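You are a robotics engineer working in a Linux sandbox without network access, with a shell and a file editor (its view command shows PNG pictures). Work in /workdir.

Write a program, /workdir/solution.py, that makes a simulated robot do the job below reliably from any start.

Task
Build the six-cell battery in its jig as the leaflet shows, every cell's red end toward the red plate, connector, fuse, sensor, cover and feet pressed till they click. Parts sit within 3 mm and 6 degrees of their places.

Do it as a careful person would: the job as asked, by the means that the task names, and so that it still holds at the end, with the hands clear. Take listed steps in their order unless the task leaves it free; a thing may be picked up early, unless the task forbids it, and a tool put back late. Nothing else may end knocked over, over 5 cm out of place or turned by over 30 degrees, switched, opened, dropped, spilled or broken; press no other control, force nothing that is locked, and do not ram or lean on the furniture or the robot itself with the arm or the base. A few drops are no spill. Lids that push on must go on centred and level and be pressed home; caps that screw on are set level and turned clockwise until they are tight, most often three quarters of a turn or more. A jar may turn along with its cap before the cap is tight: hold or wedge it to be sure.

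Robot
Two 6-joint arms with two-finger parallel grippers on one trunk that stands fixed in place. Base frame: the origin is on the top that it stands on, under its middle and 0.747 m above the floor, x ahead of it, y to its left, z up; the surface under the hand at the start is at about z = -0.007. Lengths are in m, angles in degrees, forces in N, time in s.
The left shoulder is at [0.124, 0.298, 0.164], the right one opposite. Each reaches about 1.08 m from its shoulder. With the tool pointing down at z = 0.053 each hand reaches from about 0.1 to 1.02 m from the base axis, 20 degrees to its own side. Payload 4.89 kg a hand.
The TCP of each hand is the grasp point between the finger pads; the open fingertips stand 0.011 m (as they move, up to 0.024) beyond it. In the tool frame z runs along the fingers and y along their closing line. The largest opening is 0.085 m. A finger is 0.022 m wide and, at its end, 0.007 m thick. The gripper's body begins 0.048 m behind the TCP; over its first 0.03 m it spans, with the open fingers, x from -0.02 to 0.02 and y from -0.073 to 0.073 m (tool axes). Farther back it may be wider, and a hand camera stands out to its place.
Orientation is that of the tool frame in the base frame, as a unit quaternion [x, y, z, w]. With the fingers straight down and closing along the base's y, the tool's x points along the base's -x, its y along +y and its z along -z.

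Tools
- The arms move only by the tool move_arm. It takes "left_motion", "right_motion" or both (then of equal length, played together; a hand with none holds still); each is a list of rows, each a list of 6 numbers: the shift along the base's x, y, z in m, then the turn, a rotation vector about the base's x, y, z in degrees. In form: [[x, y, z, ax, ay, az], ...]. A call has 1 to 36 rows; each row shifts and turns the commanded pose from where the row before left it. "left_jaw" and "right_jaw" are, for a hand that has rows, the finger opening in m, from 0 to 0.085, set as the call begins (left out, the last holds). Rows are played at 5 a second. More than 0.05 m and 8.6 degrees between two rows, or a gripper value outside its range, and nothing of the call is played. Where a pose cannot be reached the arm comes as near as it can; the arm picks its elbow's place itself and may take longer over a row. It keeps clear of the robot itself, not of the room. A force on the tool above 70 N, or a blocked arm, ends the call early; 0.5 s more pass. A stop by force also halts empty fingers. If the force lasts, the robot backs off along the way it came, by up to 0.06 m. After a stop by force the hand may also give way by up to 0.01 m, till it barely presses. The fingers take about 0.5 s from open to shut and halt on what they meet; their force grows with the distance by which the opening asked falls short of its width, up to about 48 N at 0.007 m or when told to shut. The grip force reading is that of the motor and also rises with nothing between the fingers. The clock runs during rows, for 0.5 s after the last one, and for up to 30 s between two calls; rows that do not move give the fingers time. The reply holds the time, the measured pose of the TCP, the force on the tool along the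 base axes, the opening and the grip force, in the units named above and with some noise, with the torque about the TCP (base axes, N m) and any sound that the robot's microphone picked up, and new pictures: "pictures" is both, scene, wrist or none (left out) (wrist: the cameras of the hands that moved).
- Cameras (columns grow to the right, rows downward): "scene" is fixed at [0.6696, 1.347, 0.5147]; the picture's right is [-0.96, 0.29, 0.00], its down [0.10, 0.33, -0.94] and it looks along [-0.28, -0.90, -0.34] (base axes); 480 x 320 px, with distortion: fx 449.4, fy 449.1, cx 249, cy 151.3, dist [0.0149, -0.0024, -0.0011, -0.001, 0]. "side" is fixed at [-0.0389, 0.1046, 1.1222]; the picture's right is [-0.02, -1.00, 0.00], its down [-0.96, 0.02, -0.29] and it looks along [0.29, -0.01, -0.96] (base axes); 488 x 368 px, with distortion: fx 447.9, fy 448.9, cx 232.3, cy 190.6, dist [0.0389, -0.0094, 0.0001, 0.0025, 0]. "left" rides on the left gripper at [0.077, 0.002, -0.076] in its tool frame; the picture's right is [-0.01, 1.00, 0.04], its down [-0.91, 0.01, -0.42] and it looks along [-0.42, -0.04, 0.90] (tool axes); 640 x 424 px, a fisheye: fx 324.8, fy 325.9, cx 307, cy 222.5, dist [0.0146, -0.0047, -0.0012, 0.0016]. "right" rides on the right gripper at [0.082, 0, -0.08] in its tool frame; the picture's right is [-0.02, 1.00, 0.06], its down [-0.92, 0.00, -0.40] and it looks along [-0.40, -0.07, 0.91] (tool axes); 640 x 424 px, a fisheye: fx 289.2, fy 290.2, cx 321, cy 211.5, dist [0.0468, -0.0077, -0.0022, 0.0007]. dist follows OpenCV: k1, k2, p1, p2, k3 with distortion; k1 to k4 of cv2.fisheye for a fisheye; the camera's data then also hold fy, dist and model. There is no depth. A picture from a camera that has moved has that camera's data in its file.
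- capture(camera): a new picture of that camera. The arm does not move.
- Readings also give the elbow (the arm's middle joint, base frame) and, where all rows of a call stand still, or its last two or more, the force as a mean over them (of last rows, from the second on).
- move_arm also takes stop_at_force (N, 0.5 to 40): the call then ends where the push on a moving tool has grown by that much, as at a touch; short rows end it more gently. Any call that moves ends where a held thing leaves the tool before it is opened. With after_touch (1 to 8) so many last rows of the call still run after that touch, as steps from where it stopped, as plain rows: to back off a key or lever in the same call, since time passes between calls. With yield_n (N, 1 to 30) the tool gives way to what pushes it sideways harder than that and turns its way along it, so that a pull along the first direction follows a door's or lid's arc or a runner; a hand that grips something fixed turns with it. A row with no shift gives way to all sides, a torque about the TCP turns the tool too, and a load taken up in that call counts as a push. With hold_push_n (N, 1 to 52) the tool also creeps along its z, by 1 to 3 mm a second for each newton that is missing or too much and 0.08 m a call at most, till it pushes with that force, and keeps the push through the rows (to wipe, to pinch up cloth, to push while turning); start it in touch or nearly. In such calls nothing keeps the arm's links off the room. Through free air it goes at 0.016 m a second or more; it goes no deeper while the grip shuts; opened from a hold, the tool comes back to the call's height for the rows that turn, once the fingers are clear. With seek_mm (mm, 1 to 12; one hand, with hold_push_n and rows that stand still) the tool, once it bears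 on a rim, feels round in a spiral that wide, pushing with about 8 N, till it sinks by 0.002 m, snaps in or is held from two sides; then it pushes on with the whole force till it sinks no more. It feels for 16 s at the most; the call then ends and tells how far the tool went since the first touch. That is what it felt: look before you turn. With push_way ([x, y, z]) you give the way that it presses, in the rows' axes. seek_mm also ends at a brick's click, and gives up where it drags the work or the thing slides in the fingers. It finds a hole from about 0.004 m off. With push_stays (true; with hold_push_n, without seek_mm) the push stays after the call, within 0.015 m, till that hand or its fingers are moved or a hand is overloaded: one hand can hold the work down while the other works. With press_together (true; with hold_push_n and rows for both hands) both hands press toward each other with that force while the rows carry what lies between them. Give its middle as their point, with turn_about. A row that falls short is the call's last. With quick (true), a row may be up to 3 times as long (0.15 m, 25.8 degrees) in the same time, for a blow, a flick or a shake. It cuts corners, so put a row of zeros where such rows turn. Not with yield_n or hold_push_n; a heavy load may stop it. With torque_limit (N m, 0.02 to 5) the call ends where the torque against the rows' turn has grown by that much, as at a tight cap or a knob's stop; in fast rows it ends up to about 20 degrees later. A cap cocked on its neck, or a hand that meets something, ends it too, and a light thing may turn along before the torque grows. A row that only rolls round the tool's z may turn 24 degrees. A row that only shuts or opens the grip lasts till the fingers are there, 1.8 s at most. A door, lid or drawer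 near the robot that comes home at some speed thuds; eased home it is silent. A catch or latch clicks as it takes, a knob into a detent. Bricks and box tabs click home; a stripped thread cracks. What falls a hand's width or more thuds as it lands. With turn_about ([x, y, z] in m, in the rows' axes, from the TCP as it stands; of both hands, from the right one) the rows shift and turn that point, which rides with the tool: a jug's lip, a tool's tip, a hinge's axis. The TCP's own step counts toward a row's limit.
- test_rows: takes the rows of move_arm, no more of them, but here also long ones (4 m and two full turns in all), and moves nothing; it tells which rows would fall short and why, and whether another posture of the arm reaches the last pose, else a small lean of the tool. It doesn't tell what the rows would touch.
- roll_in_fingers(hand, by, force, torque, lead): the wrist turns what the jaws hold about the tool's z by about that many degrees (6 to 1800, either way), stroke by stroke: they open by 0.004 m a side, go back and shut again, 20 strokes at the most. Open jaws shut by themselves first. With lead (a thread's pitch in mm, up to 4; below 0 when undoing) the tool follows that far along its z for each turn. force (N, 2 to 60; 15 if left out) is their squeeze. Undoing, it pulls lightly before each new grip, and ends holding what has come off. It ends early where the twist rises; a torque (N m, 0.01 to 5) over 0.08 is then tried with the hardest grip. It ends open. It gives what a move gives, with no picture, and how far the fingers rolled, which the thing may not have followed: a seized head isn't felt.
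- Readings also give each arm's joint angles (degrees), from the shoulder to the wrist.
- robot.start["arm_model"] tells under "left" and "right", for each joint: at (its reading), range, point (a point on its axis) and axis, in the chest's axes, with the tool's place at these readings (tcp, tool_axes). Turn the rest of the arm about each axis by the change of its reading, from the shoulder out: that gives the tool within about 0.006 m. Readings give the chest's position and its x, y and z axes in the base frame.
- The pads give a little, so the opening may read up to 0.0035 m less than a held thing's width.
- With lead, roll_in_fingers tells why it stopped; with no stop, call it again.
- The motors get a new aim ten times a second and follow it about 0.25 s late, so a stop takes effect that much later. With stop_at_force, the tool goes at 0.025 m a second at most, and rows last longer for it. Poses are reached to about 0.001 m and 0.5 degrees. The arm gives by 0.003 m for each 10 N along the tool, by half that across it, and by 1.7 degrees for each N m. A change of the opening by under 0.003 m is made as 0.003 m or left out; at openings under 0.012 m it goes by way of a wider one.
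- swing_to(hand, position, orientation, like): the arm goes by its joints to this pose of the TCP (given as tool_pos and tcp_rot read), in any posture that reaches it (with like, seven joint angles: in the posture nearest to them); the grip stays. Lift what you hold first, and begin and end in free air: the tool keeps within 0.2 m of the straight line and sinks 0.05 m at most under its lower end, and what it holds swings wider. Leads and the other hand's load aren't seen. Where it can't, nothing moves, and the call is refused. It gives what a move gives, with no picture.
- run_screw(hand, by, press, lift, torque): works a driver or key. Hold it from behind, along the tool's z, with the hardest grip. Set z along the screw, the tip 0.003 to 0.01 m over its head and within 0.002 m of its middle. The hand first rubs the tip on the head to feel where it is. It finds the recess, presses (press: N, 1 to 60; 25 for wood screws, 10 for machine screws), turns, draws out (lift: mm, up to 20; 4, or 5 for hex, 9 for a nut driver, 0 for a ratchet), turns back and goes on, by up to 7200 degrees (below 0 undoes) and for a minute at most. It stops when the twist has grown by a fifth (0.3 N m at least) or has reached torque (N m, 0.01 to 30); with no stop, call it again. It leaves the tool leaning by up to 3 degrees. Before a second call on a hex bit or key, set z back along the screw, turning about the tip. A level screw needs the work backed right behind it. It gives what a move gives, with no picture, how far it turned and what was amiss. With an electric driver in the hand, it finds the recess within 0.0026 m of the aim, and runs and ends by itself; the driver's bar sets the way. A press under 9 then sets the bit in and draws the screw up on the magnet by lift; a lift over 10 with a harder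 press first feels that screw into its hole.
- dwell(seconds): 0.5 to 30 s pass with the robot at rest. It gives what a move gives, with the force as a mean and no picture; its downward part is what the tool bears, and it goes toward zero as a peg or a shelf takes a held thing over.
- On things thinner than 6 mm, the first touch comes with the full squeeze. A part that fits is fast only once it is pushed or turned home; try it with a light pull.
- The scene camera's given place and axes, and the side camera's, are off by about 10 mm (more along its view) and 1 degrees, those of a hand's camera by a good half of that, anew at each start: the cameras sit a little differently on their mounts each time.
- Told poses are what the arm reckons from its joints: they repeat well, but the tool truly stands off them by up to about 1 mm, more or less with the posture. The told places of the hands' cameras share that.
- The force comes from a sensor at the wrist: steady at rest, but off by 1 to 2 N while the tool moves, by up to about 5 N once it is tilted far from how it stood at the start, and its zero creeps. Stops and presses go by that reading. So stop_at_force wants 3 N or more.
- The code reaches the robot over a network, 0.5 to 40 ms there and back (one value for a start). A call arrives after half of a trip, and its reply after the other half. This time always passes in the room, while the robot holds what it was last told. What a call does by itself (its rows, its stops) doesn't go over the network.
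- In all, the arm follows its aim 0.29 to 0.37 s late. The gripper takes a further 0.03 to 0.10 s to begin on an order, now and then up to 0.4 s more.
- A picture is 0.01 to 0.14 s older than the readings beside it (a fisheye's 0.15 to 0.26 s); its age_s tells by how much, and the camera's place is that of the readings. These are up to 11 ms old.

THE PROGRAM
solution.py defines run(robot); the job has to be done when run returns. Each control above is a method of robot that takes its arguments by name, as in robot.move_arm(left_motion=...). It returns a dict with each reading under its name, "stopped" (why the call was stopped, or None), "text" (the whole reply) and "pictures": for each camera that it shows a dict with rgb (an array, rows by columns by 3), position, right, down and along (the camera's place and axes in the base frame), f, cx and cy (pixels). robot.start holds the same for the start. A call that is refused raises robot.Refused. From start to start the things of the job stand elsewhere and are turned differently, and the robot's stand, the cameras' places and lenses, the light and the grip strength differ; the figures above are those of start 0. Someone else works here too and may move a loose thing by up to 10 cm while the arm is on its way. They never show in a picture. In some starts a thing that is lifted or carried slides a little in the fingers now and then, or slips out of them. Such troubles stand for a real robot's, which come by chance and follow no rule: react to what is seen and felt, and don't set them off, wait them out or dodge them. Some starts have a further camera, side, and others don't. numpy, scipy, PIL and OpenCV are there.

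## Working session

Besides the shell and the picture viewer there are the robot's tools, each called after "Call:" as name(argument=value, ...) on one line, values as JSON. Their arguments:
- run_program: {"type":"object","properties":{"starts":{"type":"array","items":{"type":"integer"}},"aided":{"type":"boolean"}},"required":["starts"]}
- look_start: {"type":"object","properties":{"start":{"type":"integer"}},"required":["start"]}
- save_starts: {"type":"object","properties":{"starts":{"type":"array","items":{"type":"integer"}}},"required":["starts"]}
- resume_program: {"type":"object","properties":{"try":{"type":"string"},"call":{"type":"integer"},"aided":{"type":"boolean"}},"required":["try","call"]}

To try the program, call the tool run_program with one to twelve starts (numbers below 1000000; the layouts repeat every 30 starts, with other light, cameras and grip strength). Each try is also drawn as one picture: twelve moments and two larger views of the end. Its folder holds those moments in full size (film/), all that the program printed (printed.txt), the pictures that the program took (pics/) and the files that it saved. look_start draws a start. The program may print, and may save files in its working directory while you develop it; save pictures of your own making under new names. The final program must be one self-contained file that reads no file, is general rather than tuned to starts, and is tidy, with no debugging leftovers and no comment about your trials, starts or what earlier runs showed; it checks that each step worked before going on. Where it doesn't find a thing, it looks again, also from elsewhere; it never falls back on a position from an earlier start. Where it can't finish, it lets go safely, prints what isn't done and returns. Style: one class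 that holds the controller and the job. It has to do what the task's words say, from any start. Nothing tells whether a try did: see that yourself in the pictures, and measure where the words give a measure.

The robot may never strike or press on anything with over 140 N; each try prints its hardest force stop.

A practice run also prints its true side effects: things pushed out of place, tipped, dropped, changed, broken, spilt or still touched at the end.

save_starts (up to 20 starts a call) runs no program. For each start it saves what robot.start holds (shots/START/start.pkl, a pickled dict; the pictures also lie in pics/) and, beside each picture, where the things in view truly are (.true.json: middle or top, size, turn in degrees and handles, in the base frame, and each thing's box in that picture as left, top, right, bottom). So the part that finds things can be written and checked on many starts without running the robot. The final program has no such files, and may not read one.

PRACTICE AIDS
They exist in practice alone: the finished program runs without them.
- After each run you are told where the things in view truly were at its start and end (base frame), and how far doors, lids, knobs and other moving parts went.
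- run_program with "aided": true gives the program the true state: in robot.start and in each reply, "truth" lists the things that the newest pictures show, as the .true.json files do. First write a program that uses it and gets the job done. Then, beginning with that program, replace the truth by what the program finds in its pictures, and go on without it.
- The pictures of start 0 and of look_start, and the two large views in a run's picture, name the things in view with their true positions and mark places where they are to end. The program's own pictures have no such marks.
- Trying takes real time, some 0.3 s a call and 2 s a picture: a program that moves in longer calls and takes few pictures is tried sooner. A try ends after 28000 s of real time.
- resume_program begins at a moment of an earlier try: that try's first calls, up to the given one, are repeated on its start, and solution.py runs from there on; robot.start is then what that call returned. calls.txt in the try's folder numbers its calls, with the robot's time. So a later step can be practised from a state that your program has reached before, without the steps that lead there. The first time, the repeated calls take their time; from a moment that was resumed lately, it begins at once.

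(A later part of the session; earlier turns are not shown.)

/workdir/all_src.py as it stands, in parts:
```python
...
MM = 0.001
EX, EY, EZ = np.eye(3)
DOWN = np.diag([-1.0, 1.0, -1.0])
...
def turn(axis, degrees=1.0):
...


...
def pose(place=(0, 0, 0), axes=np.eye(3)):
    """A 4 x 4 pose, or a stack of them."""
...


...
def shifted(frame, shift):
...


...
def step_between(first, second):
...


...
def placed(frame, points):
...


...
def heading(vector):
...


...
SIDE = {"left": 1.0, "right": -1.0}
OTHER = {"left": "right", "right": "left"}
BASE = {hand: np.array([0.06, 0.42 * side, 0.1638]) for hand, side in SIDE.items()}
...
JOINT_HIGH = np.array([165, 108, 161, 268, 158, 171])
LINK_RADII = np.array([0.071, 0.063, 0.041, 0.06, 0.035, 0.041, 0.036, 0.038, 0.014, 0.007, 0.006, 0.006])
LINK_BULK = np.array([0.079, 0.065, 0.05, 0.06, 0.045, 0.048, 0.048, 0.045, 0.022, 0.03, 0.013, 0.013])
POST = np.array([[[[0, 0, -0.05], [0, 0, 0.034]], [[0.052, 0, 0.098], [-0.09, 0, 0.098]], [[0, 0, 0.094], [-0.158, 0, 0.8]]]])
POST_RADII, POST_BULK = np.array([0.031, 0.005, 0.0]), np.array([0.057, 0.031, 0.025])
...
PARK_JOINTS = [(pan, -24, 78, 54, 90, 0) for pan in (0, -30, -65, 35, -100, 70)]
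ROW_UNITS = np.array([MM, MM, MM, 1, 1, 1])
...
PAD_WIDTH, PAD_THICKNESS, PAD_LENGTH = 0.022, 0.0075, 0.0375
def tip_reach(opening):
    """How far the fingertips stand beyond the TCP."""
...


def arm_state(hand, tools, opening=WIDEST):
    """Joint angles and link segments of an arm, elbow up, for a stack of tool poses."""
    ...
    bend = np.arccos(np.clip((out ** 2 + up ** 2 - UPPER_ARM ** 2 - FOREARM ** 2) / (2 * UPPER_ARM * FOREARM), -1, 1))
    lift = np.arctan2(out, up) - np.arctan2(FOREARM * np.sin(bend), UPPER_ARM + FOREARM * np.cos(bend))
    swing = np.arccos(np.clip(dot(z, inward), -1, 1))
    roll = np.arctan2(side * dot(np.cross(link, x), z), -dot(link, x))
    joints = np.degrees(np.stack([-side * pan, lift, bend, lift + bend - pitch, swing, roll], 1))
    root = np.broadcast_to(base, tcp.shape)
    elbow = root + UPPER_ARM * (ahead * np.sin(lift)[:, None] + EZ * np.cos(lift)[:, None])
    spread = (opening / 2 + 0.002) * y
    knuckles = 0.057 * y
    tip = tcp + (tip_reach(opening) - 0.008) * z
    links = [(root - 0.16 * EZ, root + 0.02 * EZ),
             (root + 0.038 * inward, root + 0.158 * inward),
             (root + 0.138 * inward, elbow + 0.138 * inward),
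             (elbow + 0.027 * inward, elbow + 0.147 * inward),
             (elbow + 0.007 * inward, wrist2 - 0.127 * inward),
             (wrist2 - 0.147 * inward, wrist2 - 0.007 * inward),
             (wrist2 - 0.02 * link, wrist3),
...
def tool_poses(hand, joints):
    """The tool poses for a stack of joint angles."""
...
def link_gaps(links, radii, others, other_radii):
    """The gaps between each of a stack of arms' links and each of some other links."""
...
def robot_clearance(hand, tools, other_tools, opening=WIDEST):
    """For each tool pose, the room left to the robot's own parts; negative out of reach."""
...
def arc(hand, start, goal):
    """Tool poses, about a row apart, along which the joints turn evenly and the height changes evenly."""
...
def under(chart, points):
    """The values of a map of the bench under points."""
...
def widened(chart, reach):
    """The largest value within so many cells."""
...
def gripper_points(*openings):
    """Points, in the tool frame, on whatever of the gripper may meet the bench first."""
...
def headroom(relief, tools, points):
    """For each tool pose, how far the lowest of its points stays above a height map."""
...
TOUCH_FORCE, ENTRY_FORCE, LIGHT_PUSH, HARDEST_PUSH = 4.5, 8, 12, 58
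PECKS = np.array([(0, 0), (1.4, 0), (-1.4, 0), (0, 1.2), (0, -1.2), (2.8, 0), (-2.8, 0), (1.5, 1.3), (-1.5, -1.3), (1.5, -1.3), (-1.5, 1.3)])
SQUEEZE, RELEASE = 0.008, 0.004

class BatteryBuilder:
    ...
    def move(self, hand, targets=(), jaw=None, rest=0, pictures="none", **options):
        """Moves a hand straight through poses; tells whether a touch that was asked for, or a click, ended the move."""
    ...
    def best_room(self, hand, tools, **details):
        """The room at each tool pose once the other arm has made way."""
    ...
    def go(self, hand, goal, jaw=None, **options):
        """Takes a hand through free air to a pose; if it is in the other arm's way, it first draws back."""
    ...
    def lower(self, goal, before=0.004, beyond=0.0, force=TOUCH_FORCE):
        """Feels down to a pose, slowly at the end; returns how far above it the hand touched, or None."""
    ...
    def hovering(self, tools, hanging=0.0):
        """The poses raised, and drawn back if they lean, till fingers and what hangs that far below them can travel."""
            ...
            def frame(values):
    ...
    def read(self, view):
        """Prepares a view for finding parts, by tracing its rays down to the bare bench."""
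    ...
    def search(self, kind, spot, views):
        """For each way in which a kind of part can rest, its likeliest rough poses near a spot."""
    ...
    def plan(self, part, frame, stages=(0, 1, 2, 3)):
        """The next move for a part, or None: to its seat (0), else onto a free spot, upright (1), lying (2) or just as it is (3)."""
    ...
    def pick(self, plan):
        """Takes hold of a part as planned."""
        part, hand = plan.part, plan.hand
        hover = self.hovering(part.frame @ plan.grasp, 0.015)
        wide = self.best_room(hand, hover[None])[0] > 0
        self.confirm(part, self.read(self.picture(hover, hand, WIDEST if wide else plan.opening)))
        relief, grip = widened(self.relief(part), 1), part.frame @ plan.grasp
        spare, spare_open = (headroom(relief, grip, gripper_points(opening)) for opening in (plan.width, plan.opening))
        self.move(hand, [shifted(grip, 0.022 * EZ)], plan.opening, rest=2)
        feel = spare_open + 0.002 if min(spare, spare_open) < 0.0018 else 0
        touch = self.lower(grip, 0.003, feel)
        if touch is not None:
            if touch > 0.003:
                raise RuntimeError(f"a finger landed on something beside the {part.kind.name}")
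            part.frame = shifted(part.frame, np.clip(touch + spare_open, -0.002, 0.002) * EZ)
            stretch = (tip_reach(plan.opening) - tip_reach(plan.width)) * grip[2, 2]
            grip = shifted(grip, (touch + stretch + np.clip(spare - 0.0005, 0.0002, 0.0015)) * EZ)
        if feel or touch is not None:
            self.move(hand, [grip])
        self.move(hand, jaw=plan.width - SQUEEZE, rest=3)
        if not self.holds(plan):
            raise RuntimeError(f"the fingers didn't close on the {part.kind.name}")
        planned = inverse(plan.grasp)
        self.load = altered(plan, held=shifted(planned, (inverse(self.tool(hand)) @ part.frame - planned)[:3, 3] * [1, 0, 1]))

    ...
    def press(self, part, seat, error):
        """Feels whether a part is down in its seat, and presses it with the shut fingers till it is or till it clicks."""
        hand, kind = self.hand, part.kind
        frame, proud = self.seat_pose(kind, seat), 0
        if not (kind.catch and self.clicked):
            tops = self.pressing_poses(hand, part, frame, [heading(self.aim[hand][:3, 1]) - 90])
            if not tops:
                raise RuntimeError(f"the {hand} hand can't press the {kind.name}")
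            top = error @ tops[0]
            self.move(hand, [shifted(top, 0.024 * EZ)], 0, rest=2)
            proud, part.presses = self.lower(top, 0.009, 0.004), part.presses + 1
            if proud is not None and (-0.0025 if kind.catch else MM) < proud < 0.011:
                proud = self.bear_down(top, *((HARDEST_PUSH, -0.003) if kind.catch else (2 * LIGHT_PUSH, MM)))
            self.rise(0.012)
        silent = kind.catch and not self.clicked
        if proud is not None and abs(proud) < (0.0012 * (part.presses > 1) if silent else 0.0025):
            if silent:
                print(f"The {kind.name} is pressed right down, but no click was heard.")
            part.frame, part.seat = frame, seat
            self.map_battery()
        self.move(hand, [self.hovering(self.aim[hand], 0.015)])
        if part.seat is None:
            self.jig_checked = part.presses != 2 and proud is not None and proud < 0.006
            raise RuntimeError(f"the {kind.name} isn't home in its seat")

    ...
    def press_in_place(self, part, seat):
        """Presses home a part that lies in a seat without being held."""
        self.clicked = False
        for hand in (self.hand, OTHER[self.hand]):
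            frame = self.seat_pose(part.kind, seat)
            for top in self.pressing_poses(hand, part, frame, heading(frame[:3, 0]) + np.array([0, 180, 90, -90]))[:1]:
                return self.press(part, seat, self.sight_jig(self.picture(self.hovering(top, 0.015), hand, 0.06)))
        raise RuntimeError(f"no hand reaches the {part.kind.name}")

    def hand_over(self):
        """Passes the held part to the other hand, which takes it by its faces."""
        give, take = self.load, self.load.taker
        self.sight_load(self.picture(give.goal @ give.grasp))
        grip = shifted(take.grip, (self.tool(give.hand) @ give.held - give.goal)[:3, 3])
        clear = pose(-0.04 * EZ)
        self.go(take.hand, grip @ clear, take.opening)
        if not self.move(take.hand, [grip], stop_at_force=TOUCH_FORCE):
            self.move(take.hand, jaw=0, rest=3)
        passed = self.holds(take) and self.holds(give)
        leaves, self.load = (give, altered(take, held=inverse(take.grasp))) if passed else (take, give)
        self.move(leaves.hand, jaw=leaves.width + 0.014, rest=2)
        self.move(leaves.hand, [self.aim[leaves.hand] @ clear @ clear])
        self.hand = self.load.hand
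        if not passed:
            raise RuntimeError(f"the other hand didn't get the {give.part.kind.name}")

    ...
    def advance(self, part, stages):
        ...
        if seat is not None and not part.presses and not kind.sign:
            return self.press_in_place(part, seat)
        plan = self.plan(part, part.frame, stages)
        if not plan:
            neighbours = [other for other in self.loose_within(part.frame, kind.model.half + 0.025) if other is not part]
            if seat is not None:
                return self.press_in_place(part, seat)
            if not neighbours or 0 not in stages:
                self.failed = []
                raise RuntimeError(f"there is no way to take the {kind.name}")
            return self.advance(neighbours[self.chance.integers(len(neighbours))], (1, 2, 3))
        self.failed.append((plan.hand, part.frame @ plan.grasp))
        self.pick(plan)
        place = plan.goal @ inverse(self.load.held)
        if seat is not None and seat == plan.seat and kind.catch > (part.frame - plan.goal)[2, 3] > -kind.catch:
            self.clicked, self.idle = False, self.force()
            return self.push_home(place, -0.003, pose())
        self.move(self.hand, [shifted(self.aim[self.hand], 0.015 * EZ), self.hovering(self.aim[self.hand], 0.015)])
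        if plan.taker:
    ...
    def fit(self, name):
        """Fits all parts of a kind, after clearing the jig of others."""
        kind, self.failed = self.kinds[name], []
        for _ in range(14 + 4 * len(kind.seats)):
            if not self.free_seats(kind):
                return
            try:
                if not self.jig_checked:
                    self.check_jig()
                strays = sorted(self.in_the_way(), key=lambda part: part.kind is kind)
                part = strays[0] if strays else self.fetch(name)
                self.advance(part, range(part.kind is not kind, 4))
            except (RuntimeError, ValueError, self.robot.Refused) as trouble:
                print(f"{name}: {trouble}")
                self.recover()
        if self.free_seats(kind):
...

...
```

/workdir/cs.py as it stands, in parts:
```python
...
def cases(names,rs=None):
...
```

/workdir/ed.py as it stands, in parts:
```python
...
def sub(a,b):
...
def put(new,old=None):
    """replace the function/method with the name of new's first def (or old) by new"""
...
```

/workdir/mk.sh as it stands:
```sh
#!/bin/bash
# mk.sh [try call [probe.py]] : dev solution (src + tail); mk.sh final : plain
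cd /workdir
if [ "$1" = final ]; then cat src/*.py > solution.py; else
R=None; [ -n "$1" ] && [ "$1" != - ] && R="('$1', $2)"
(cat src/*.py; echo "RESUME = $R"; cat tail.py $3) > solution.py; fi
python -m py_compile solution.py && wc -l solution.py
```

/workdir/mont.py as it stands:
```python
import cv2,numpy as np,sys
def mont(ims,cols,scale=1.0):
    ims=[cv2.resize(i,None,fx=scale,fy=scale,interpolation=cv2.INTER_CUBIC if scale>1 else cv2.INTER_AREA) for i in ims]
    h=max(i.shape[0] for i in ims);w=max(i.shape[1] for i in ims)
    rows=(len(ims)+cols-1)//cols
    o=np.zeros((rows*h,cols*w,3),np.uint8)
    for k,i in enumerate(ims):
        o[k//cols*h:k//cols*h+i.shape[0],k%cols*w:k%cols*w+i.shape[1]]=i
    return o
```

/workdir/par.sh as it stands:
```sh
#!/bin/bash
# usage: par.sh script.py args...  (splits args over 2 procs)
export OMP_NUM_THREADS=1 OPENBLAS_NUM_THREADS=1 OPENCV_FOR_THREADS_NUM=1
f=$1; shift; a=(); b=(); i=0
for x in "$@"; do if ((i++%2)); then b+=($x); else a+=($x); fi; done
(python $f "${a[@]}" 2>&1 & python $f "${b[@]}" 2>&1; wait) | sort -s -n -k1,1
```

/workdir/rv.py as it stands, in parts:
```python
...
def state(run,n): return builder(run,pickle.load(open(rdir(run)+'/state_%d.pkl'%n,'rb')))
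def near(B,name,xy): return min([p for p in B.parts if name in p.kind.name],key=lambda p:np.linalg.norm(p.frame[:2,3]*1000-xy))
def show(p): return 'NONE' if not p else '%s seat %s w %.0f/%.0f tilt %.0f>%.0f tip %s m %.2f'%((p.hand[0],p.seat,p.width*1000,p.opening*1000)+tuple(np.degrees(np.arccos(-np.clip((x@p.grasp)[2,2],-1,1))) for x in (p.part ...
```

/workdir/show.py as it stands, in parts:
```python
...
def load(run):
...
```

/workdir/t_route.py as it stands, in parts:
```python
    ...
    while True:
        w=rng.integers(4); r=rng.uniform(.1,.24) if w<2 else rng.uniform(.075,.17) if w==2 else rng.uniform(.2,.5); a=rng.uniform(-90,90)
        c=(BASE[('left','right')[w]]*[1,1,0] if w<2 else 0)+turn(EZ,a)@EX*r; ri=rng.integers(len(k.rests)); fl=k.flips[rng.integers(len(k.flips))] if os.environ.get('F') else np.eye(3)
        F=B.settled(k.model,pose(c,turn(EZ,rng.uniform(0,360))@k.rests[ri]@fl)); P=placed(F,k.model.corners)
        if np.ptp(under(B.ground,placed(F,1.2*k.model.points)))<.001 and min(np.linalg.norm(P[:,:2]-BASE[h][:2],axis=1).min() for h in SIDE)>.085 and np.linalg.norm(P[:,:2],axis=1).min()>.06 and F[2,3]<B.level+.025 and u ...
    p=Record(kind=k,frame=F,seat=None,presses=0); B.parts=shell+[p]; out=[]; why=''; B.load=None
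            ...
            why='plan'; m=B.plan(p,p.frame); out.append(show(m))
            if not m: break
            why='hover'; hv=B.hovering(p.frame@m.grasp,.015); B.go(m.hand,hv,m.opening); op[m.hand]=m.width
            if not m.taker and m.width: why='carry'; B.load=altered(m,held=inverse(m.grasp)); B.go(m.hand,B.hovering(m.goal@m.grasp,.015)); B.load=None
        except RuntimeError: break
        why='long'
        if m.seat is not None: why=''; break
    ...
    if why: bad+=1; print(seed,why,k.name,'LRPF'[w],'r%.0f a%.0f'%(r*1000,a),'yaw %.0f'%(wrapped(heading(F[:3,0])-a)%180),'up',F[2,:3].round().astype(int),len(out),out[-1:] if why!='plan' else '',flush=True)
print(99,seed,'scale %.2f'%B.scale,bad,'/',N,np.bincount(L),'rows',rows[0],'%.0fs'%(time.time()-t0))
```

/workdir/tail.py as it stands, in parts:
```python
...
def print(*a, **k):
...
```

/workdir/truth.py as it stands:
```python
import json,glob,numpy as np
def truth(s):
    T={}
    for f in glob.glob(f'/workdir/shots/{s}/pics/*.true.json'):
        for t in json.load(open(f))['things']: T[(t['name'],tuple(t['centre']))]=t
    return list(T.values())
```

```bash
cd /workdir && cat > t1.py <<'E'
from rv import *
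import re
for d in sorted(glob.glob('runs/01[67]*')):
    run=d[5:]; fs=sorted(int(f.split('_')[-1][:-4]) for f in glob.glob(d+'/state_*'))
    if not fs: continue
    st=pickle.load(open(d+'/state_%d.pkl'%fs[-1],'rb'))
    for h in SIDE:
        for own,oth,cr in st['refused'][h]:
            o=[]
            for op in (.085,.02):
                j,l=arm_state(h,own,op); l2=arm_state(OTHER[h],oth)[1]
                G=np.concatenate([link_gaps(l[:,5:],LINK_RADII[5:],l[:,:3],LINK_RADII[:3]),link_gaps(l[:,5:],LINK_RADII[5:],POST,POST_RADII),link_gaps(l[:,5:],LINK_RADII[5:],l2,LINK_RADII)],2)[0]
                a,b=np.unravel_index(G.argmin(),G.shape); o.append((int(a)+5,int(b),round(G.min()*1000)))
            print(run,h[0],cr,(own[:3,3]*1000).round(),'z',own[:3,2],o,j[0].round())
E
python t1.py; grep -B3 " test " runs/017_start53*/log.txt | cut -c1-200 | head -40
```

```text
016_start48 l False [ 178. -354.   70.] z [-0.15 -0.46 -0.88] [(11, 6, 41), (11, 6, 46)] [ 65.  40.  89. 151.  71. -52.]
016_start48 l False [ 176. -370.   77.] z [-0.27 -0.23 -0.93] [(11, 6, 38), (11, 6, 40)] [ 66.  44.  73. 123.  70. -65.]
016_start48 l False [ 176. -360.   45.] z [-0.22 -0.55 -0.8 ] [(10, 6, 35), (9, 6, 39)] [ 64.  43.  92. 162.  64. 128.]
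016_start48 l False [ 235. -455.   73.] z [-0. -0. -1.] [(8, 6, 42), (8, 6, 42)] [ 70.  67.  26.  93.  90. 170.]
016_start48 r False [ 203. -492.   90.] z [-0.35 -0.08 -0.93] [(9, 1, 32), (9, 1, 32)] [-48. -38. 153. 104. 108.  40.]
016_start48 r False [ 175. -362.   46.] z [-0.21 -0.53 -0.82] [(11, 0, 33), (11, 0, 39)] [ 16. -22. 156. 111. 117. 144.]
016_start48 r False [ 176. -360.   45.] z [-0.22 -0.55 -0.8 ] [(10, 0, 35), (9, 0, 39)] [ 18. -20. 156. 111. 118. -34.]
017_start45 r False [ 118. -238.  112.] z [-0.2  -0.18 -0.96] [(8, 1, 33), (8, 1, 33)] [ 32. -37. 147.  94.  93. 111.]
017_start53 l False [179. 366.  48.] z [-0.5  -0.03 -0.87] [(7, 1, 36), (7, 1, 36)] [-22. -28. 154.  98.  99. 164.]
017_start53 l False [171. 325.  69.] z [-0.02  0.6  -0.8 ] [(11, 0, 39), (8, 1, 52)] [ 34. -22. 152. 107. 119. -47.]
017_start53 l False [170. 341.  69.] z [-0.03  0.71 -0.71] [(10, 0, 25), (10, 0, 42)] [ 36. -16. 152. 104. 124. 138.]
017_start53 r False [174. 365.  53.] z [-0.26 -0.01 -0.97] [(11, 6, 34), (7, 6, 38)] [  68.   51.   59.  104.   76. -116.]
017_start53 r False [170. 332.  70.] z [-0.02  0.5  -0.87] [(11, 6, 33), (8, 6, 46)] [ 68.  37.  97. 161.  78. 158.]
017_start53 r False [170. 331.  70.] z [-0.02  0.5  -0.87] [(10, 6, 34), (8, 6, 46)] [ 68.  37.  97. 161.  78. -21.]
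017_start53 r False [ 243. -402.   78.] z [-0.17  0.3  -0.94] [(7, 1, 36), (7, 1, 36)] [ -49.  -39.  152.   94.   86. -170.]
017_start55 r False [229. 439.  66.] z [ 0.08  0.03 -1.  ] [(8, 6, 44), (8, 6, 44)] [ 71.  60.  41. 104.  94. -67.]
181 257s  examined up [-0 -0 1] est-true [-0.1 0.1 -0] yaw -90 tilt 0
181 257s  plan right seat 0 w 40/52 tilt 15>15 tip [0 -1.2 3.2] [322.7 94 18.5]
184 260s  confirmed [0.3 0.2 -0 0 0 0.8] est-true [0.2 0.3 -0] yaw -89 tilt 0
185 260s  test right hand would fall short: row 1 (row 1: the arm would meet the robot's body; short by 0.011 m and 0.0 degrees; no clear posture reaches the last pose from here; it does with the tool
--
197 275s  examined up [0 -0 1] est-true [-0.1 -0.1 -0] yaw -90 tilt 0
197 275s  plan left seat None w 40/52 tilt 30>30 tip [0 -1.9 0.6] [450.4 70.6 6]
203 294s  confirmed [0.5 0 -0 0 0 1.2] est-true [0.4 -0 -0] yaw -88 tilt 0
204 294s  test left hand would fall short: row 2 (row 2: the arm would meet the robot's body; short by 0.007 m and 0.0 degrees; no clear posture reaches the last pose from here; it does with the tool 
--
222 319s  examined up [-0 -0 1] est-true [-0.2 -0.1 -0] yaw -90 tilt 0
222 319s  plan right seat None w 5/17 tilt 30>30 tip [11.3 0 -0.4] [450.4 70.6 6]
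225 329s  confirmed [-0.1 0.2 0 0 0 0] est-true [-0.4 0.2 -0] yaw -90 tilt 0
226 329s  test right hand would fall short: row 1, 2 (row 1: the arm would meet the robot's body; short by 0.013 m and 0.0 degrees; no clear posture reaches the last pose from here)
--
239 354s  examined up [-0 0 1] est-true [-0.2 -0 -0] yaw -90 tilt 0
239 354s  plan left seat None w 5/17 tilt 37>37 tip [12.9 0 0.6] [450.4 70.6 6]
245 369s  confirmed [0.5 -0.6 0 0 -0 0.1] est-true [0.4 -0.6 -0] yaw -90 tilt 0
246 369s  test left hand would fall short: row 1, 2 (row 1: the arm would meet the robot's body; short by 0.006 m and 0.0 degrees; no clear posture reaches the last pose from here; it does with the to
--
262 397s  examined up [0 0 1] est-true [-0.2 -0.2 -0] yaw -90 tilt 0
262 397s  plan right seat None w 5/17 tilt 30>30 tip [11.3 -0 -0.4] [450.4 70.6 6]
265 408s  confirmed [0.4 -0 0 0 0 0.4] est-true [0.2 -0.2 -0] yaw -90 tilt 0
266 408s  test right hand would fall short: row 1, 2 (row 1: the arm would meet the robot's body; short by 0.013 m and 0.0 degrees; no clear posture reaches the last pose from here)
--
278 424s  examined up [-0 0 1] est-true [-0.1 0.1 -0] yaw -90 tilt 0
278 424s  plan left seat None w 5/17 tilt 45>45 tip [-7.7 0 3.6] [450.4 70.6 6]
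284 439s  confirmed [0.3 -0.9 0 0 -0 -0.1] est-true [0.2 -0.8 -0] yaw -90 tilt 0
285 439s  test left hand would fall short: row 1, 2 (row 1: the arm would meet the robot's body; short by 0.018 m and 0.0 degrees; no clear posture reaches the last pose from here)
--
569 769s  r [348.3 40.6 48.1] F [2 0 19] open 7.9/22 {'heard': 'snap'}
572 771s  r ht_jaw 0.0119 [348.3 40.6 48.2] F [1 0 0] open 11.9/0 
576 772s == fuse [242.4 -418.8 1.4] wall 902
583 780s  test right hand would fall short: row 24 (row 24: the arm would meet the robot's body; short by 0.007 m and 0.0 degrees; no clear posture reaches the last pose from here; it does with the to
```

```bash
cd /workdir && cat > probes/clear.py <<'E'
def probe(B):
    rng = np.random.default_rng(1); out = []; R = B.robot.r
    for hand in SIDE:
        B.go(OTHER[hand], tool_poses(OTHER[hand], PARK_JOINTS)[1])
        for target in (hand, OTHER[hand], 'post'):
            c = BASE[target] * [1, 1, 0] if target != 'post' else np.zeros(3)
            home = pose((.33, c[1] * .75, .15), turn(EZ, SIDE[hand] * (60 if target == hand else 20)) @ DOWN)
            B.go(hand, home); cases = []
            while len(cases) < (110 if target != 'post' else 50):
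                d = turn(EZ, rng.uniform(-80, 80)) @ EX
                ax = turn(np.cross(EZ, d), rng.uniform(0, 55)) @ turn(d, rng.normal(0, 15)) @ turn(EZ, rng.uniform(0, 360)) @ DOWN
                line = pose(c + np.outer(np.arange(.3, .03, -.003), d) + rng.uniform(.015, .07) * EZ, ax)
                cl = robot_clearance(hand, line, B.aim[OTHER[hand]], .085); c0 = robot_clearance(hand, line, B.aim[OTHER[hand]], 0)
                k = np.argmax(cl < .028)
                if k < 1 or k + 22 > len(line) or c0[k:k + 12].min() == -1 or cl[k + 11] > .005: continue
                a = arc(hand, B.aim[hand], line[k - 1])
                if robot_clearance(hand, a, B.aim[OTHER[hand]]).min() < .015: continue
                cases.append(np.concatenate([[B.aim[hand]], a[np.linspace(0, len(a) - 1, 12).round().astype(int)], line[k:k + 22]]))
            for op in (.085, .03, 0):
                B.move(hand, jaw=op, rest=4)
                for i, P in enumerate(cases):
                    rows = [(step_between(a, b) * ROW_UNITS).tolist() for a, b in zip(P, P[1:])]
                    t = R.test_rows(**{hand + '_motion': rows})['text']; m = re.search(r'fall short\D*(\d+)', t)
                    out.append((hand, target, op, i, P, B.aim[OTHER[hand]], m and int(m[1]), t))
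    pickle.dump(out, open('clear.pkl', 'wb'))
E
./mk.sh - 0 probes/clear.py
```

```text
2071 solution.py
```

Call:
run_program(starts=[0], aided=true)

```text
start 0: the program ran to its end; ended at 104 s after 1669 calls; force stops 0; side effects: none; picture: runs/018_start0/film.png
truly, at the start (base frame, m): battery shell middle [0.549, 0.39, 0.006], turned 153.0 degrees; minus plate middle [0.433, 0.182, 0.001], turned -5.0 degrees; link plate middle [0.336, 0.498, 0.007], turned -177.0 degrees; link plate middle [0.22, 0.351, 0.001], turned -22.0 degrees; plus plate middle [0.408, 0.55, 0.007], turned -7.0 degrees; battery cell middle [0.186, 0.031, 0.001], turned 56.0 degrees; battery cell middle [0.106, -0.259, 0.001], turned 149.0 degrees; battery cell middle [0.503, -0.368, 0.001], turned 53.0 degrees; battery cell middle [0.328, -0.097, 0.007], turned 44.0 degrees; battery cell middle [0.259, -0.329, 0.007], turned 75.0 degrees; battery cell middle [0.47, -0.072, 0.006], turned 82.0 degrees; protection board middle [0.12, -0.106, 0.001], turned 149.0 degrees; battery connector middle [0.187, 0.151, -0.004], turned -98.0 degrees; thermal fuse middle [0.495, 0.06, -0.004], turned -139.0 degrees; heat sensor middle [0.168, -0.042, -0.004], turned 91.0 degrees; battery cover middle [0.386, 0.404, 0.005], turned 75.0 degrees
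truly, at the end (base frame, m): battery shell middle [0.549, 0.39, 0.006], turned 153.0 degrees; minus plate middle [0.433, 0.182, 0.001], turned -5.0 degrees; link plate middle [0.336, 0.498, 0.007], turned -177.0 degrees; link plate middle [0.22, 0.351, 0.001], turned -22.0 degrees; plus plate middle [0.408, 0.55, 0.007], turned -7.0 degrees; battery cell middle [0.186, 0.031, 0.001], turned 56.0 degrees; battery cell middle [0.106, -0.259, 0.001], turned 149.0 degrees; battery cell middle [0.503, -0.368, 0.001], turned 53.0 degrees; battery cell middle [0.328, -0.097, 0.007], turned 44.0 degrees; battery cell middle [0.259, -0.329, 0.007], turned 75.0 degrees; battery cell middle [0.47, -0.072, 0.006], turned 82.0 degrees; protection board middle [0.12, -0.106, 0.001], turned 149.0 degrees; battery connector middle [0.187, 0.151, -0.004], turned -98.0 degrees; thermal fuse middle [0.495, 0.06, -0.004], turned -139.0 degrees; heat sensor middle [0.168, -0.042, -0.004], turned 91.0 degrees; battery cover middle [0.386, 0.404, 0.005], turned 75.0 degrees
```

```bash
cd /workdir && cat runs/018_start0/printed.txt | tail -3; cat > t2.py <<'E'
from dev import *
D=pickle.load(open('runs/018_start0/clear.pkl','rb'))
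from collections import defaultdict,Counter
S=defaultdict(dict)
for h,t,op,i,P,o,k,txt in D: S[h,t,i][op]=(k,P,o,txt)
print(Counter((t=='post',(v[.03][0] or 35)-(v[.085][0] or 35)) for (h,t,i),v in S.items()))
print(Counter((v[0][0] or 35)-(v[.03][0] or 35) for v in S.values()))
G=defaultdict(list)
for h,t,op,i,P,o,k,txt in D:
    if not k or k<14: G['none' if not k else 'early',op].append(0); continue
    j,l=arm_state(h,P[k],op); l2=arm_state(OTHER[h],o)[1]
    g=np.concatenate([link_gaps(l[:,3:],LINK_RADII[3:],l[:,:3],LINK_RADII[:3])+(np.arange(3,12)<5)[:,None],link_gaps(l[:,3:],LINK_RADII[3:],POST,POST_RADII),link_gaps(l[:,3:],LINK_RADII[3:],l2,LINK_RADII)],2)[0]
    a,b=np.unravel_index(g.argmin(),g.shape); G[(int(a)+3,int(b)),op].append(g.min()*1000)
for k in sorted(G,key=str): print(k,len(G[k]),np.percentile(G[k],[0,10,50,90,100]).round())
E
python t2.py
```

```text
Counter({(False, 0): 222, (True, 0): 40, (False, 1): 34, (False, 2): 31, (False, 4): 30, (False, 5): 26, (False, 3): 20, (False, 6): 15, (False, -2): 10, (False, 7): 9, (False, -3): 9, (False, -1): 9, (False, -4): 8, (True, 2): 8, (True, 5): 7, (True, 3): 7, (False, -5): 5, (True, 1): 5, (True, -2): 5, (True, 4): 5, (False, -6): 4, (True, -1): 4, (True, -8): 3, (True, -5): 3, (True, -9): 3, (True, -3): 3, (True, -7): 3, (False, -7): 2, (False, 8): 2, (False, -11): 2, (True, -4): 2, (False, -9): 1, (True, -6): 1, (False, -10): 1, (True, 6): 1})
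Counter({0: 324, 4: 50, 1: 48, 2: 38, 3: 36, 5: 20, -1: 11, 7: 5, 8: 3, 6: 2, -5: 1, -7: 1, 10: 1})
('none', 0) 188 [0. 0. 0. 0. 0.]
('none', 0.03) 174 [0. 0. 0. 0. 0.]
('none', 0.085) 150 [0. 0. 0. 0. 0.]
((10, 0), 0) 23 [ 6. 16. 30. 34. 34.]
((10, 0), 0.03) 28 [17. 23. 29. 35. 36.]
((10, 0), 0.085) 34 [ 2. 20. 31. 35. 36.]
((10, 3), 0) 5 [ 7.  9. 19. 25. 27.]
((10, 3), 0.03) 7 [ 7. 12. 25. 26. 27.]
((10, 3), 0.085) 8 [15. 17. 23. 26. 26.]
((10, 4), 0) 2 [15. 16. 18. 20. 20.]
((10, 4), 0.03) 3 [13. 14. 16. 20. 21.]
((10, 4), 0.085) 4 [-0. -0.  3. 10. 11.]
((10, 6), 0) 22 [-1.  6. 23. 33. 37.]
((10, 6), 0.03) 27 [ 4. 18. 26. 33. 34.]
((10, 6), 0.085) 30 [ 2. 22. 28. 36. 38.]
((11, 0), 0) 32 [ 6.  9. 23. 33. 36.]
((11, 0), 0.03) 39 [ 2. 17. 28. 35. 37.]
((11, 0), 0.085) 39 [-4. 14. 30. 36. 37.]
((11, 1), 0.085) 1 [23. 23. 23. 23. 23.]
((11, 3), 0) 11 [ 4.  6. 22. 27. 27.]
((11, 3), 0.03) 11 [12. 16. 23. 26. 27.]
((11, 3), 0.085) 10 [14. 16. 26. 28. 28.]
((11, 4), 0) 1 [14. 14. 14. 14. 14.]
((11, 4), 0.03) 1 [22. 22. 22. 22. 22.]
((11, 4), 0.085) 2 [15. 15. 16. 18. 18.]
((11, 6), 0) 21 [10. 15. 22. 26. 31.]
((11, 6), 0.03) 21 [ 8. 21. 26. 31. 32.]
((11, 6), 0.085) 28 [-7. 21. 31. 36. 38.]
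((5, 0), 0) 37 [20. 21. 23. 25. 31.]
((5, 0), 0.03) 37 [20. 21. 23. 25. 31.]
((5, 0), 0.085) 37 [21. 21. 23. 25. 32.]
((7, 1), 0) 2 [38. 38. 38. 38. 38.]
((7, 1), 0.03) 2 [38. 38. 38. 38. 38.]
((7, 1), 0.085) 1 [38. 38. 38. 38. 38.]
((7, 4), 0) 8 [-2. -1.  6. 13. 18.]
((7, 4), 0.03) 8 [-2. -1.  3. 16. 18.]
((7, 4), 0.085) 4 [1. 3. 9. 9. 9.]
((7, 6), 0) 2 [23. 23. 24. 25. 25.]
((7, 6), 0.03) 2 [23. 23. 24. 25. 25.]
((7, 6), 0.085) 2 [23. 23. 24. 25. 25.]
((7, 7), 0) 28 [ 8. 16. 26. 38. 39.]
((7, 7), 0.03) 27 [ 8. 16. 26. 38. 39.]
((7, 7), 0.085) 29 [13. 20. 27. 37. 39.]
((8, 0), 0) 11 [11. 13. 16. 22. 24.]
((8, 0), 0.03) 4 [24. 25. 27. 28. 28.]
((8, 1), 0) 48 [-8.  5. 15. 21. 33.]
((8, 1), 0.03) 42 [-2. 12. 18. 24. 33.]
((8, 1), 0.085) 39 [16. 17. 26. 33. 34.]
((8, 4), 0) 16 [-7.  1. 13. 22. 22.]
((8, 4), 0.03) 20 [ 4.  9. 15. 21. 22.]
((8, 4), 0.085) 26 [-9.  0.  8. 20. 22.]
((8, 6), 0) 30 [ 0.  1. 11. 24. 34.]
((8, 6), 0.03) 28 [ 2.  9. 17. 28. 30.]
((8, 6), 0.085) 15 [18. 20. 26. 32. 37.]
((8, 7), 0) 7 [18. 18. 23. 31. 34.]
((8, 7), 0.03) 14 [ 8. 19. 24. 29. 34.]
((8, 7), 0.085) 35 [10. 18. 27. 33. 35.]
((9, 0), 0.085) 1 [19. 19. 19. 19. 19.]
((9, 1), 0) 24 [11. 18. 23. 28. 35.]
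((9, 1), 0.03) 23 [11. 18. 24. 27. 32.]
((9, 1), 0.085) 23 [11. 15. 22. 27. 34.]
((9, 6), 0) 2 [17. 17. 17. 18. 18.]
((9, 6), 0.03) 2 [17. 17. 17. 18. 18.]
((9, 6), 0.085) 2 [17. 17. 19. 20. 21.]
((9, 7), 0) 20 [ 8.  9. 22. 33. 35.]
((9, 7), 0.03) 20 [ 8.  9. 22. 33. 35.]
((9, 7), 0.085) 20 [ 8.  9. 21. 33. 35.]
```

```bash
cd /workdir && cat > t2.py <<'E'
from dev import *
from scipy.optimize import least_squares
D=pickle.load(open('runs/018_start0/clear.pkl','rb'))
T=[];O=[];OP=[];HIT=[];LK=[]
for h,t,op,i,P,o,k,txt in D:
    p=P[k] if k else P[-1]; l=arm_state(h,p,op)[1][0]; l2=arm_state(OTHER[h],o)[1][0]
    T.append(p); O.append(np.vstack([l[:3],POST[0],l2[:3]])); OP.append(op); HIT.append(bool(k)); LK.append(l)
T,O,OP,HIT,LK=map(np.array,(T,O,OP,HIT,LK)); x,y,z,c=(T[:,:3,k] for k in range(4)); op=OP[:,None]; tip=c+tip_reach(op)*z
names='body_z body_r kn_z kn_y kn_d kn_r f_z f_y f_d t_z t_y f_r cam_r base_r sh_r p0 p1 w_r'.split()
p0=np.array([90,38,70,45,.15,14,50,8,.5,8,2,6,7,71,63,31,5,41.])
def gaps(p):
    q=dict(zip(names,p)); m=lambda n:q[n]*MM
    kn=(m('kn_y')+q['kn_d']*op)*y; f=(m('f_y')+q['f_d']*op)*y; s=(op/2+m('t_y'))*y
    L=np.stack([LK[:,5],LK[:,6],np.stack([LK[:,7,0],c-m('body_z')*z],1),np.stack([tip-m('kn_z')*z-kn,tip-m('kn_z')*z+kn],1),LK[:,9]]+[np.stack([tip-m('f_z')*z+g*f,tip-m('t_z')*z+g*s],1) for g in (1,-1)],1)
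    r=np.array([q['w_r'],36,q['body_r'],q['kn_r'],q['cam_r'],q['f_r'],q['f_r']]); ro=np.array([q['base_r'],q['sh_r'],41,q['p0'],q['p1'],0,q['base_r'],q['sh_r'],41])
    return link_gaps(L,r*MM,O,ro*MM)*1000
def res(p):
    g=gaps(p).min((1,2))-22
    return np.r_[np.where(HIT,np.where(g>0,2*g,g),np.minimum(g,0)),(p-p0)*np.where(p0<1,10,.2)]
r=least_squares(res,p0,loss='soft_l1',f_scale=4,x_scale=np.where(p0<1,.02,1))
print(dict(zip(names,r.x.round(2).tolist())))
G=gaps(r.x); g=G.min((1,2)); print(np.percentile(g[HIT],[0,5,25,50,75,95,99,100]).round(),np.percentile(g[~HIT],[0,5,25]).round())
A=G.reshape(len(G),-1).argmin(1)
for a in np.unique(A[HIT]): print(a//9+5,a%9,(HIT&(A==a)).sum(),np.percentile(g[HIT&(A==a)],[0,10,50,90,100]).round(),end=' | ')
E
python t2.py
```

```text
{'body_z': 83.31, 'body_r': 35.66, 'kn_z': 86.53, 'kn_y': 48.34, 'kn_d': 0.09, 'kn_r': 2.06, 'f_z': 48.21, 'f_y': 14.04, 'f_d': 0.47, 't_z': 12.42, 't_y': 0.0, 'f_r': 10.48, 'cam_r': -5.88, 'base_r': 77.32, 'sh_r': 74.78, 'p0': 31.42, 'p1': -23.76, 'w_r': 35.44}
[-14.   8.  17.  21.  24.  28.  34.  43.] [-28. -21.  -5.]
5 0 104 [19. 20. 22. 24. 26.] | 6 1 6 [21. 21. 21. 21. 21.] | 6 7 4 [17. 17. 26. 34. 34.] | 7 1 22 [18. 20. 22. 29. 29.] | 7 6 10 [15. 15. 18. 20. 20.] | 7 7 99 [-1.  6. 18. 29. 30.] | 8 1 76 [ 1. 15. 21. 26. 28.] | 8 6 19 [14. 15. 20. 29. 43.] | 8 7 16 [12. 14. 23. 27. 27.] | 9 1 62 [12. 16. 24. 28. 30.] | 9 5 1 [32. 32. 32. 32. 32.] | 9 6 3 [24. 24. 24. 24. 24.] | 9 7 55 [10. 10. 22. 34. 36.] | 10 0 108 [-5. 12. 23. 27. 29.] | 10 1 11 [11. 13. 21. 23. 23.] | 10 3 66 [ 5. 12. 22. 25. 26.] | 10 4 2 [22. 22. 23. 24. 24.] | 10 6 116 [-7. 10. 20. 27. 30.] | 10 7 11 [ 8.  9. 19. 23. 26.] | 11 0 129 [-11.   8.  20.  28.  30.] | 11 1 9 [ 8. 14. 20. 26. 27.] | 11 3 78 [ 3. 12. 21. 26. 30.]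 | 11 6 91 [-14.   9.  19.  27.  30.] | 11 7 10 [16. 16. 23. 25. 27.] | 
```

```bash
cd /workdir && cat >> t2.py <<'E'
print()
for i in np.argsort(g+1000*HIT)[:30:8]: h,t,op_,n,P,o,k,txt=D[i]; print(h,t,op_,g[i].round(),A[i]//9+5,A[i]%9,(P[-1][:3,3]*1000).round(),P[-1][:3,2],txt[:150])
print(np.bincount(A[~HIT&(g<15)]%9))
for i in np.argsort(g+1000*~HIT)[:12:4]: h,t,op_,n,P,o,k,txt=D[i]; print(h,t,op_,g[i].round(),A[i]//9+5,A[i]%9,(P[k][:3,3]*1000).round(),P[-1][:3,2],txt[:190])
m=HIT&(A//9>=5)&np.isin(A%9,(0,6)); zz=tip[:,2]*1000
for lo in range(-10,60,10): s=m&(zz>=lo)&(zz<lo+10); print(lo,s.sum(),np.percentile(g[s],[0,10,50,90,100]).round() if s.any() else '')
E
python t2.py | tail -16
```

```text
5 0 104 [19. 20. 22. 24. 26.] | 6 1 6 [21. 21. 21. 21. 21.] | 6 7 4 [17. 17. 26. 34. 34.] | 7 1 22 [18. 20. 22. 29. 29.] | 7 6 10 [15. 15. 18. 20. 20.] | 7 7 99 [-1.  6. 18. 29. 30.] | 8 1 76 [ 1. 15. 21. 26. 28.] | 8 6 19 [14. 15. 20. 29. 43.] | 8 7 16 [12. 14. 23. 27. 27.] | 9 1 62 [12. 16. 24. 28. 30.] | 9 5 1 [32. 32. 32. 32. 32.] | 9 6 3 [24. 24. 24. 24. 24.] | 9 7 55 [10. 10. 22. 34. 36.] | 10 0 108 [-5. 12. 23. 27. 29.] | 10 1 11 [11. 13. 21. 23. 23.] | 10 3 66 [ 5. 12. 22. 25. 26.] | 10 4 2 [22. 22. 23. 24. 24.] | 10 6 116 [-7. 10. 20. 27. 30.] | 10 7 11 [ 8.  9. 19. 23. 26.] | 11 0 129 [-11.   8.  20.  28.  30.] | 11 1 9 [ 8. 14. 20. 26. 27.] | 11 3 78 [ 3. 12. 21. 26. 30.] | 11 6 91 [-14.   9.  19.  27.  30.] | 11 7 10 [16. 16. 23. 25. 27.] | 
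right left 0 -28.0 10 6 [118. 382.  46.] [-0.71  0.3  -0.64] every row is in reach
left left 0 -27.0 9 1 [170. 270.  51.] [-0.16 -0.09 -0.98] every row is in reach
left left 0.03 -23.0 10 0 [123. 375.  25.] [-0.61  0.46 -0.64] every row is in reach
right right 0.03 -22.0 11 0 [ 112. -362.   27.] [-0.28 -0.62 -0.73] every row is in reach
[90 43  0 32  1  3 54 48]
left right 0.085 -14.0 11 6 [ 147. -396.   68.] [-0.71 -0.07 -0.7 ] left hand would fall short: row 34 (row 34: the arm would meet the robot's body; short by 0.003 m and 0.0 degrees; no clear posture reaches the last pose from here)
left right 0.085 -5.0 10 6 [ 147. -387.   65.] [-0.61 -0.58 -0.54] left hand would fall short: row 30, 31, 32, 33, 34 (row 30: the arm would meet the other arm; short by 0.003 m and 0.0 degrees; no clear posture reaches the last pose from here)
left right 0.03 -3.0 10 6 [ 148. -391.   17.] [-0.51 -0.42 -0.75] left hand would fall short: row 32, 33, 34 (row 32: the arm would meet the other arm; short by 0.003 m and 0.0 degrees; no clear posture reaches the last pose from here)
-10 13 [-3. -2. 16. 27. 29.]
0 78 [-7.  2. 16. 25. 30.]
10 76 [-4. 12. 21. 28. 29.]
20 78 [ 6. 14. 22. 27. 30.]
30 77 [ 9. 15. 23. 27. 30.]
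40 81 [ 9. 15. 23. 27. 30.]
50 37 [-11.  -2.  22.  27.  30.]
```

```bash
cd /workdir && python - <<'E'
from ed import *
sub("knuckles = 0.057 * y","knuckles = (0.049 + 0.1 * opening) * y")
sub("LINK_RADII = np.array([0.071,","LINK_RADII = np.array([0.074,")
sub("wide = self.best_room(hand, hover[None])[0] > 0\n","wide = self.best_room(hand, hover[None])[0] > 0.009\n")
sub("""        self.move(hand, [shifted(grip, 0.022 * EZ)], plan.opening, rest=2)
""","""        self.move(hand, jaw=plan.opening, rest=1)
        self.move(hand, [shifted(grip, 0.022 * EZ)], rest=2)
""")
put('''
    def pressing_poses(self, hand, part, spot, headings, leans=(12, 22)):
        """Poses, the most upright first, in which a hand's shut fingers bear on a spot of a part and on nothing else."""
        slants = [(0, 0)] + [lean * np.array(way) for lean in leans for way in ((1, 0), (-1, 0), (0, 1), (0, -1))]
        tools = []
        for (lean, roll), way, shift in itertools.product(slants, headings, (0, 4, -4)):
            axes = turn(EZ, way) @ turn(EY, lean) @ turn(EX, roll) @ DOWN
            corner = np.r_[-np.sign(axes[2, :2].round(2)) * (PAD_WIDTH / 2, PAD_THICKNESS), tip_reach(0)]
            tools.append(pose(spot - axes @ corner + axes[:, 0] * (MM, MM, 0) * shift, axes))
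        tools = np.array(tools)
        free = headroom(widened(self.relief(part), 2), tools, gripper_points(0)) > -MM / 2
        return tools[free & (self.ease(hand, tools, 0) > -1)]
''')
sub("""self.pressing_poses(hand, part, frame, [heading(self.aim[hand][:3, 1]) - 90])
            if not tops:""","""self.pressing_poses(hand, part, placed(frame, kind.crown), [heading(self.aim[hand][:3, 1]) - 90])
            if not len(tops):""")
sub("self.pressing_poses(hand, part, frame, heading(frame[:3, 0])","self.pressing_poses(hand, part, placed(frame, part.kind.crown), heading(frame[:3, 0])")
sub('''    def hand_over(self):
''','''    def drags(self, part):
        """Ways to draw a part along the bench toward more room, as (hand, pose on its top, shift), best first."""
        model, relief = part.kind.model, self.relief(part)
        points = placed(part.frame, np.vstack([model.corners, model.points]))
        pulls = turn(np.outer(range(0, 360, 20), EZ)) @ EX * DRAG
        track = points + (np.linspace(0.2, 1, 9)[:, None] * pulls[:, None])[:, :, None]
        free = (under(-widened(-relief, 1), track) - track[..., 2]).max((1, 2)) < 0.0015
        hemmed = (under(widened(relief, 14), track[:, -1]) > points[:, 2].min() + 0.002).mean(1)
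        nearest = np.min([np.linalg.norm((track[:, -1] - foot)[..., :2], axis=-1) for foot in (*BASE.values(), 0)], (0, 2))
        spots = placed(part.frame, np.outer((0, 0.6, -0.6), model.half * EX))
        spots[:, 2] = under(widened(self.relief(), 3), spots)
        ways = []
        for hand, spot in itertools.product(SIDE, spots):
            tops = self.pressing_poses(hand, part, spot, range(0, 360, 30), (15, 30, 45))
            for pull, gain in zip(pulls[free], (np.minimum(nearest, 0.25) - 0.02 * hemmed)[free]) if len(tops) else ():
                ease = np.minimum(self.ease(hand, tops, 0), self.ease(hand, shifted(tops, pull), 0))
                merits = 60 * gain + ease - tops[:, 2, 2] + 200 * (spot - spots[0]) @ pull + self.chance.normal(0, 0.05)
                able = (ease > -1) & (headroom(relief, shifted(tops, pull), gripper_points(0)) > 0)
                ways += [(merit, hand, top, pull) for merit, top in zip(merits[able], tops[able])]
        return [way[1:] for way in sorted(ways, key=lambda way: -way[0])]

    def drag(self, part):
        """Draws a part that can't be gripped where it lies a little way along, under the shut fingers."""
        for hand, top, pull in self.drags(part)[:1]:
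            self.go(hand, self.hovering(top, 0.015), 0)
            self.move(hand, [shifted(top, 0.02 * EZ)], rest=2)
            touch = self.lower(top, 0.006, 0.006)
            if touch is not None:
                self.move(hand, shifted(top, (touch - MM) * EZ + np.outer(np.linspace(0, 1, 12), pull)), stop_at_force=2 * LIGHT_PUSH)
                part.frame = shifted(part.frame, (self.aim[hand] - top)[:3, 3] * [1, 1, 0])
            return self.move(hand, [shifted(self.aim[hand], 0.015 * EZ), self.hovering(self.aim[hand], 0.015)])
        raise RuntimeError(f"there is no way to take the {part.kind.name}")

    def hand_over(self):
''')
sub("""                self.failed = []
                raise RuntimeError(f"there is no way to take the {kind.name}")
""","""                self.failed = []
                return self.drag(part)
""")
sub("SQUEEZE, RELEASE = 0.008, 0.004","SQUEEZE, RELEASE, DRAG = 0.008, 0.004, 0.035")
sub("range(14 + 4 * len(kind.seats))","range(20 + 4 * len(kind.seats))")
E
cat > t1.py <<'E'
from rv import *
B=state('017_start54',251); B.failed=[]
for n,xy in (('link',(95,285)),('plus',(-3,142))):
    p=near(B,n,xy)
    for i in range(3):
        t=time.time(); m=B.plan(p,p.frame); print(show(m),time.time()-t)
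        if m: break
        t=time.time(); d=B.drags(p); print(len(d),time.time()-t); h,top,pull=d[0]; print(h,top,pull*1000); p.frame=shifted(p.frame,pull)
E
python t1.py
```

```text
NONE 0.3179910182952881
2623 4.831325054168701
right [[-0.   -1.    0.    0.1 ]
 [-1.    0.    0.    0.27]
 [ 0.    0.   -1.    0.02]
 [ 0.    0.    0.    1.  ]] [ -6.08 -34.47   0.  ]
l seat None w 40/52 tilt 53>37 tip [-0.  7. -1.] m 1.31 0.5266013145446777
l seat 0 w 5/17 tilt 0>0 tip [0. 0. 1.] m 3.03 1.026169776916504
```

```bash
cd /workdir && python - <<'E'
s=open('t_route.py').read()
s=s.replace("            if not m: break\n","""            if not m:
                d=B.drags(p); DR.append(k.name[:4])
                if not d: break
                why='draggo'; B.go(d[0][0],B.hovering(d[0][1],.015),0); p.frame=shifted(p.frame,d[0][2]); why='long'; continue
""").replace("L=[]\n","L=[]; DR=[]\n").replace("np.bincount(L),","np.bincount(L),DR,").replace("1.2*k.model.points","1.02*k.model.corners").replace("rng.uniform(.1,.24)","rng.uniform(.095,float(os.environ.get('RM',.24)))")
open('t_route.py','w').write(s)
E
time RM=.17 K=56 F=1 NOLOOK=1 timeout 575 ./par.sh t_route.py 1 2 3 4
```

```text
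1 carry fuse P r133 a75 yaw 115 up [0 1 0] 1 ['r seat None w 17/29 tilt 30>60 tip [-0.  2.  1.] m 1.40']
1 carry foot L r114 a-77 yaw 170 up [0 0 1] 1 ['r seat 0 w 15/27 tilt 15>15 tip [-6.  0. -2.] m 2.48']
1 plan foot R r101 a77 yaw 147 up [-1  0  0] 1 
1 plan sensor L r100 a-76 yaw 103 up [0 0 1] 1 
1 carry foot F r250 a75 yaw 162 up [0 0 1] 1 ['r seat 0 w 15/27 tilt 0>0 tip [0. 0. 1.] m 2.90']
2 plan sensor R r99 a86 yaw 125 up [1 0 0] 1 
2 plan connector L r98 a36 yaw 140 up [1 0 0] 1 
2 plan foot R r96 a71 yaw 171 up [0 0 1] 1 
2 hover link plate F r269 a-78 yaw 27 up [0 0 1] 1 ['l seat 0 w 5/17 tilt 15>15 tip [-2.  0.  1.] m 2.72']
2 plan sensor L r99 a-31 yaw 40 up [0 0 1] 1 
99 2 scale 0.96 5 / 56 [ 0 23 20 13] ['sens', 'conn', 'foot', 'conn', 'sens'] rows 4217 136s
99 1 scale 1.08 5 / 56 [ 0 26 12 15  3] ['foot', 'sens', 'foot'] rows 4729 165s
real	2m52.402s
user	5m10.013s
sys	0m3.125s
```

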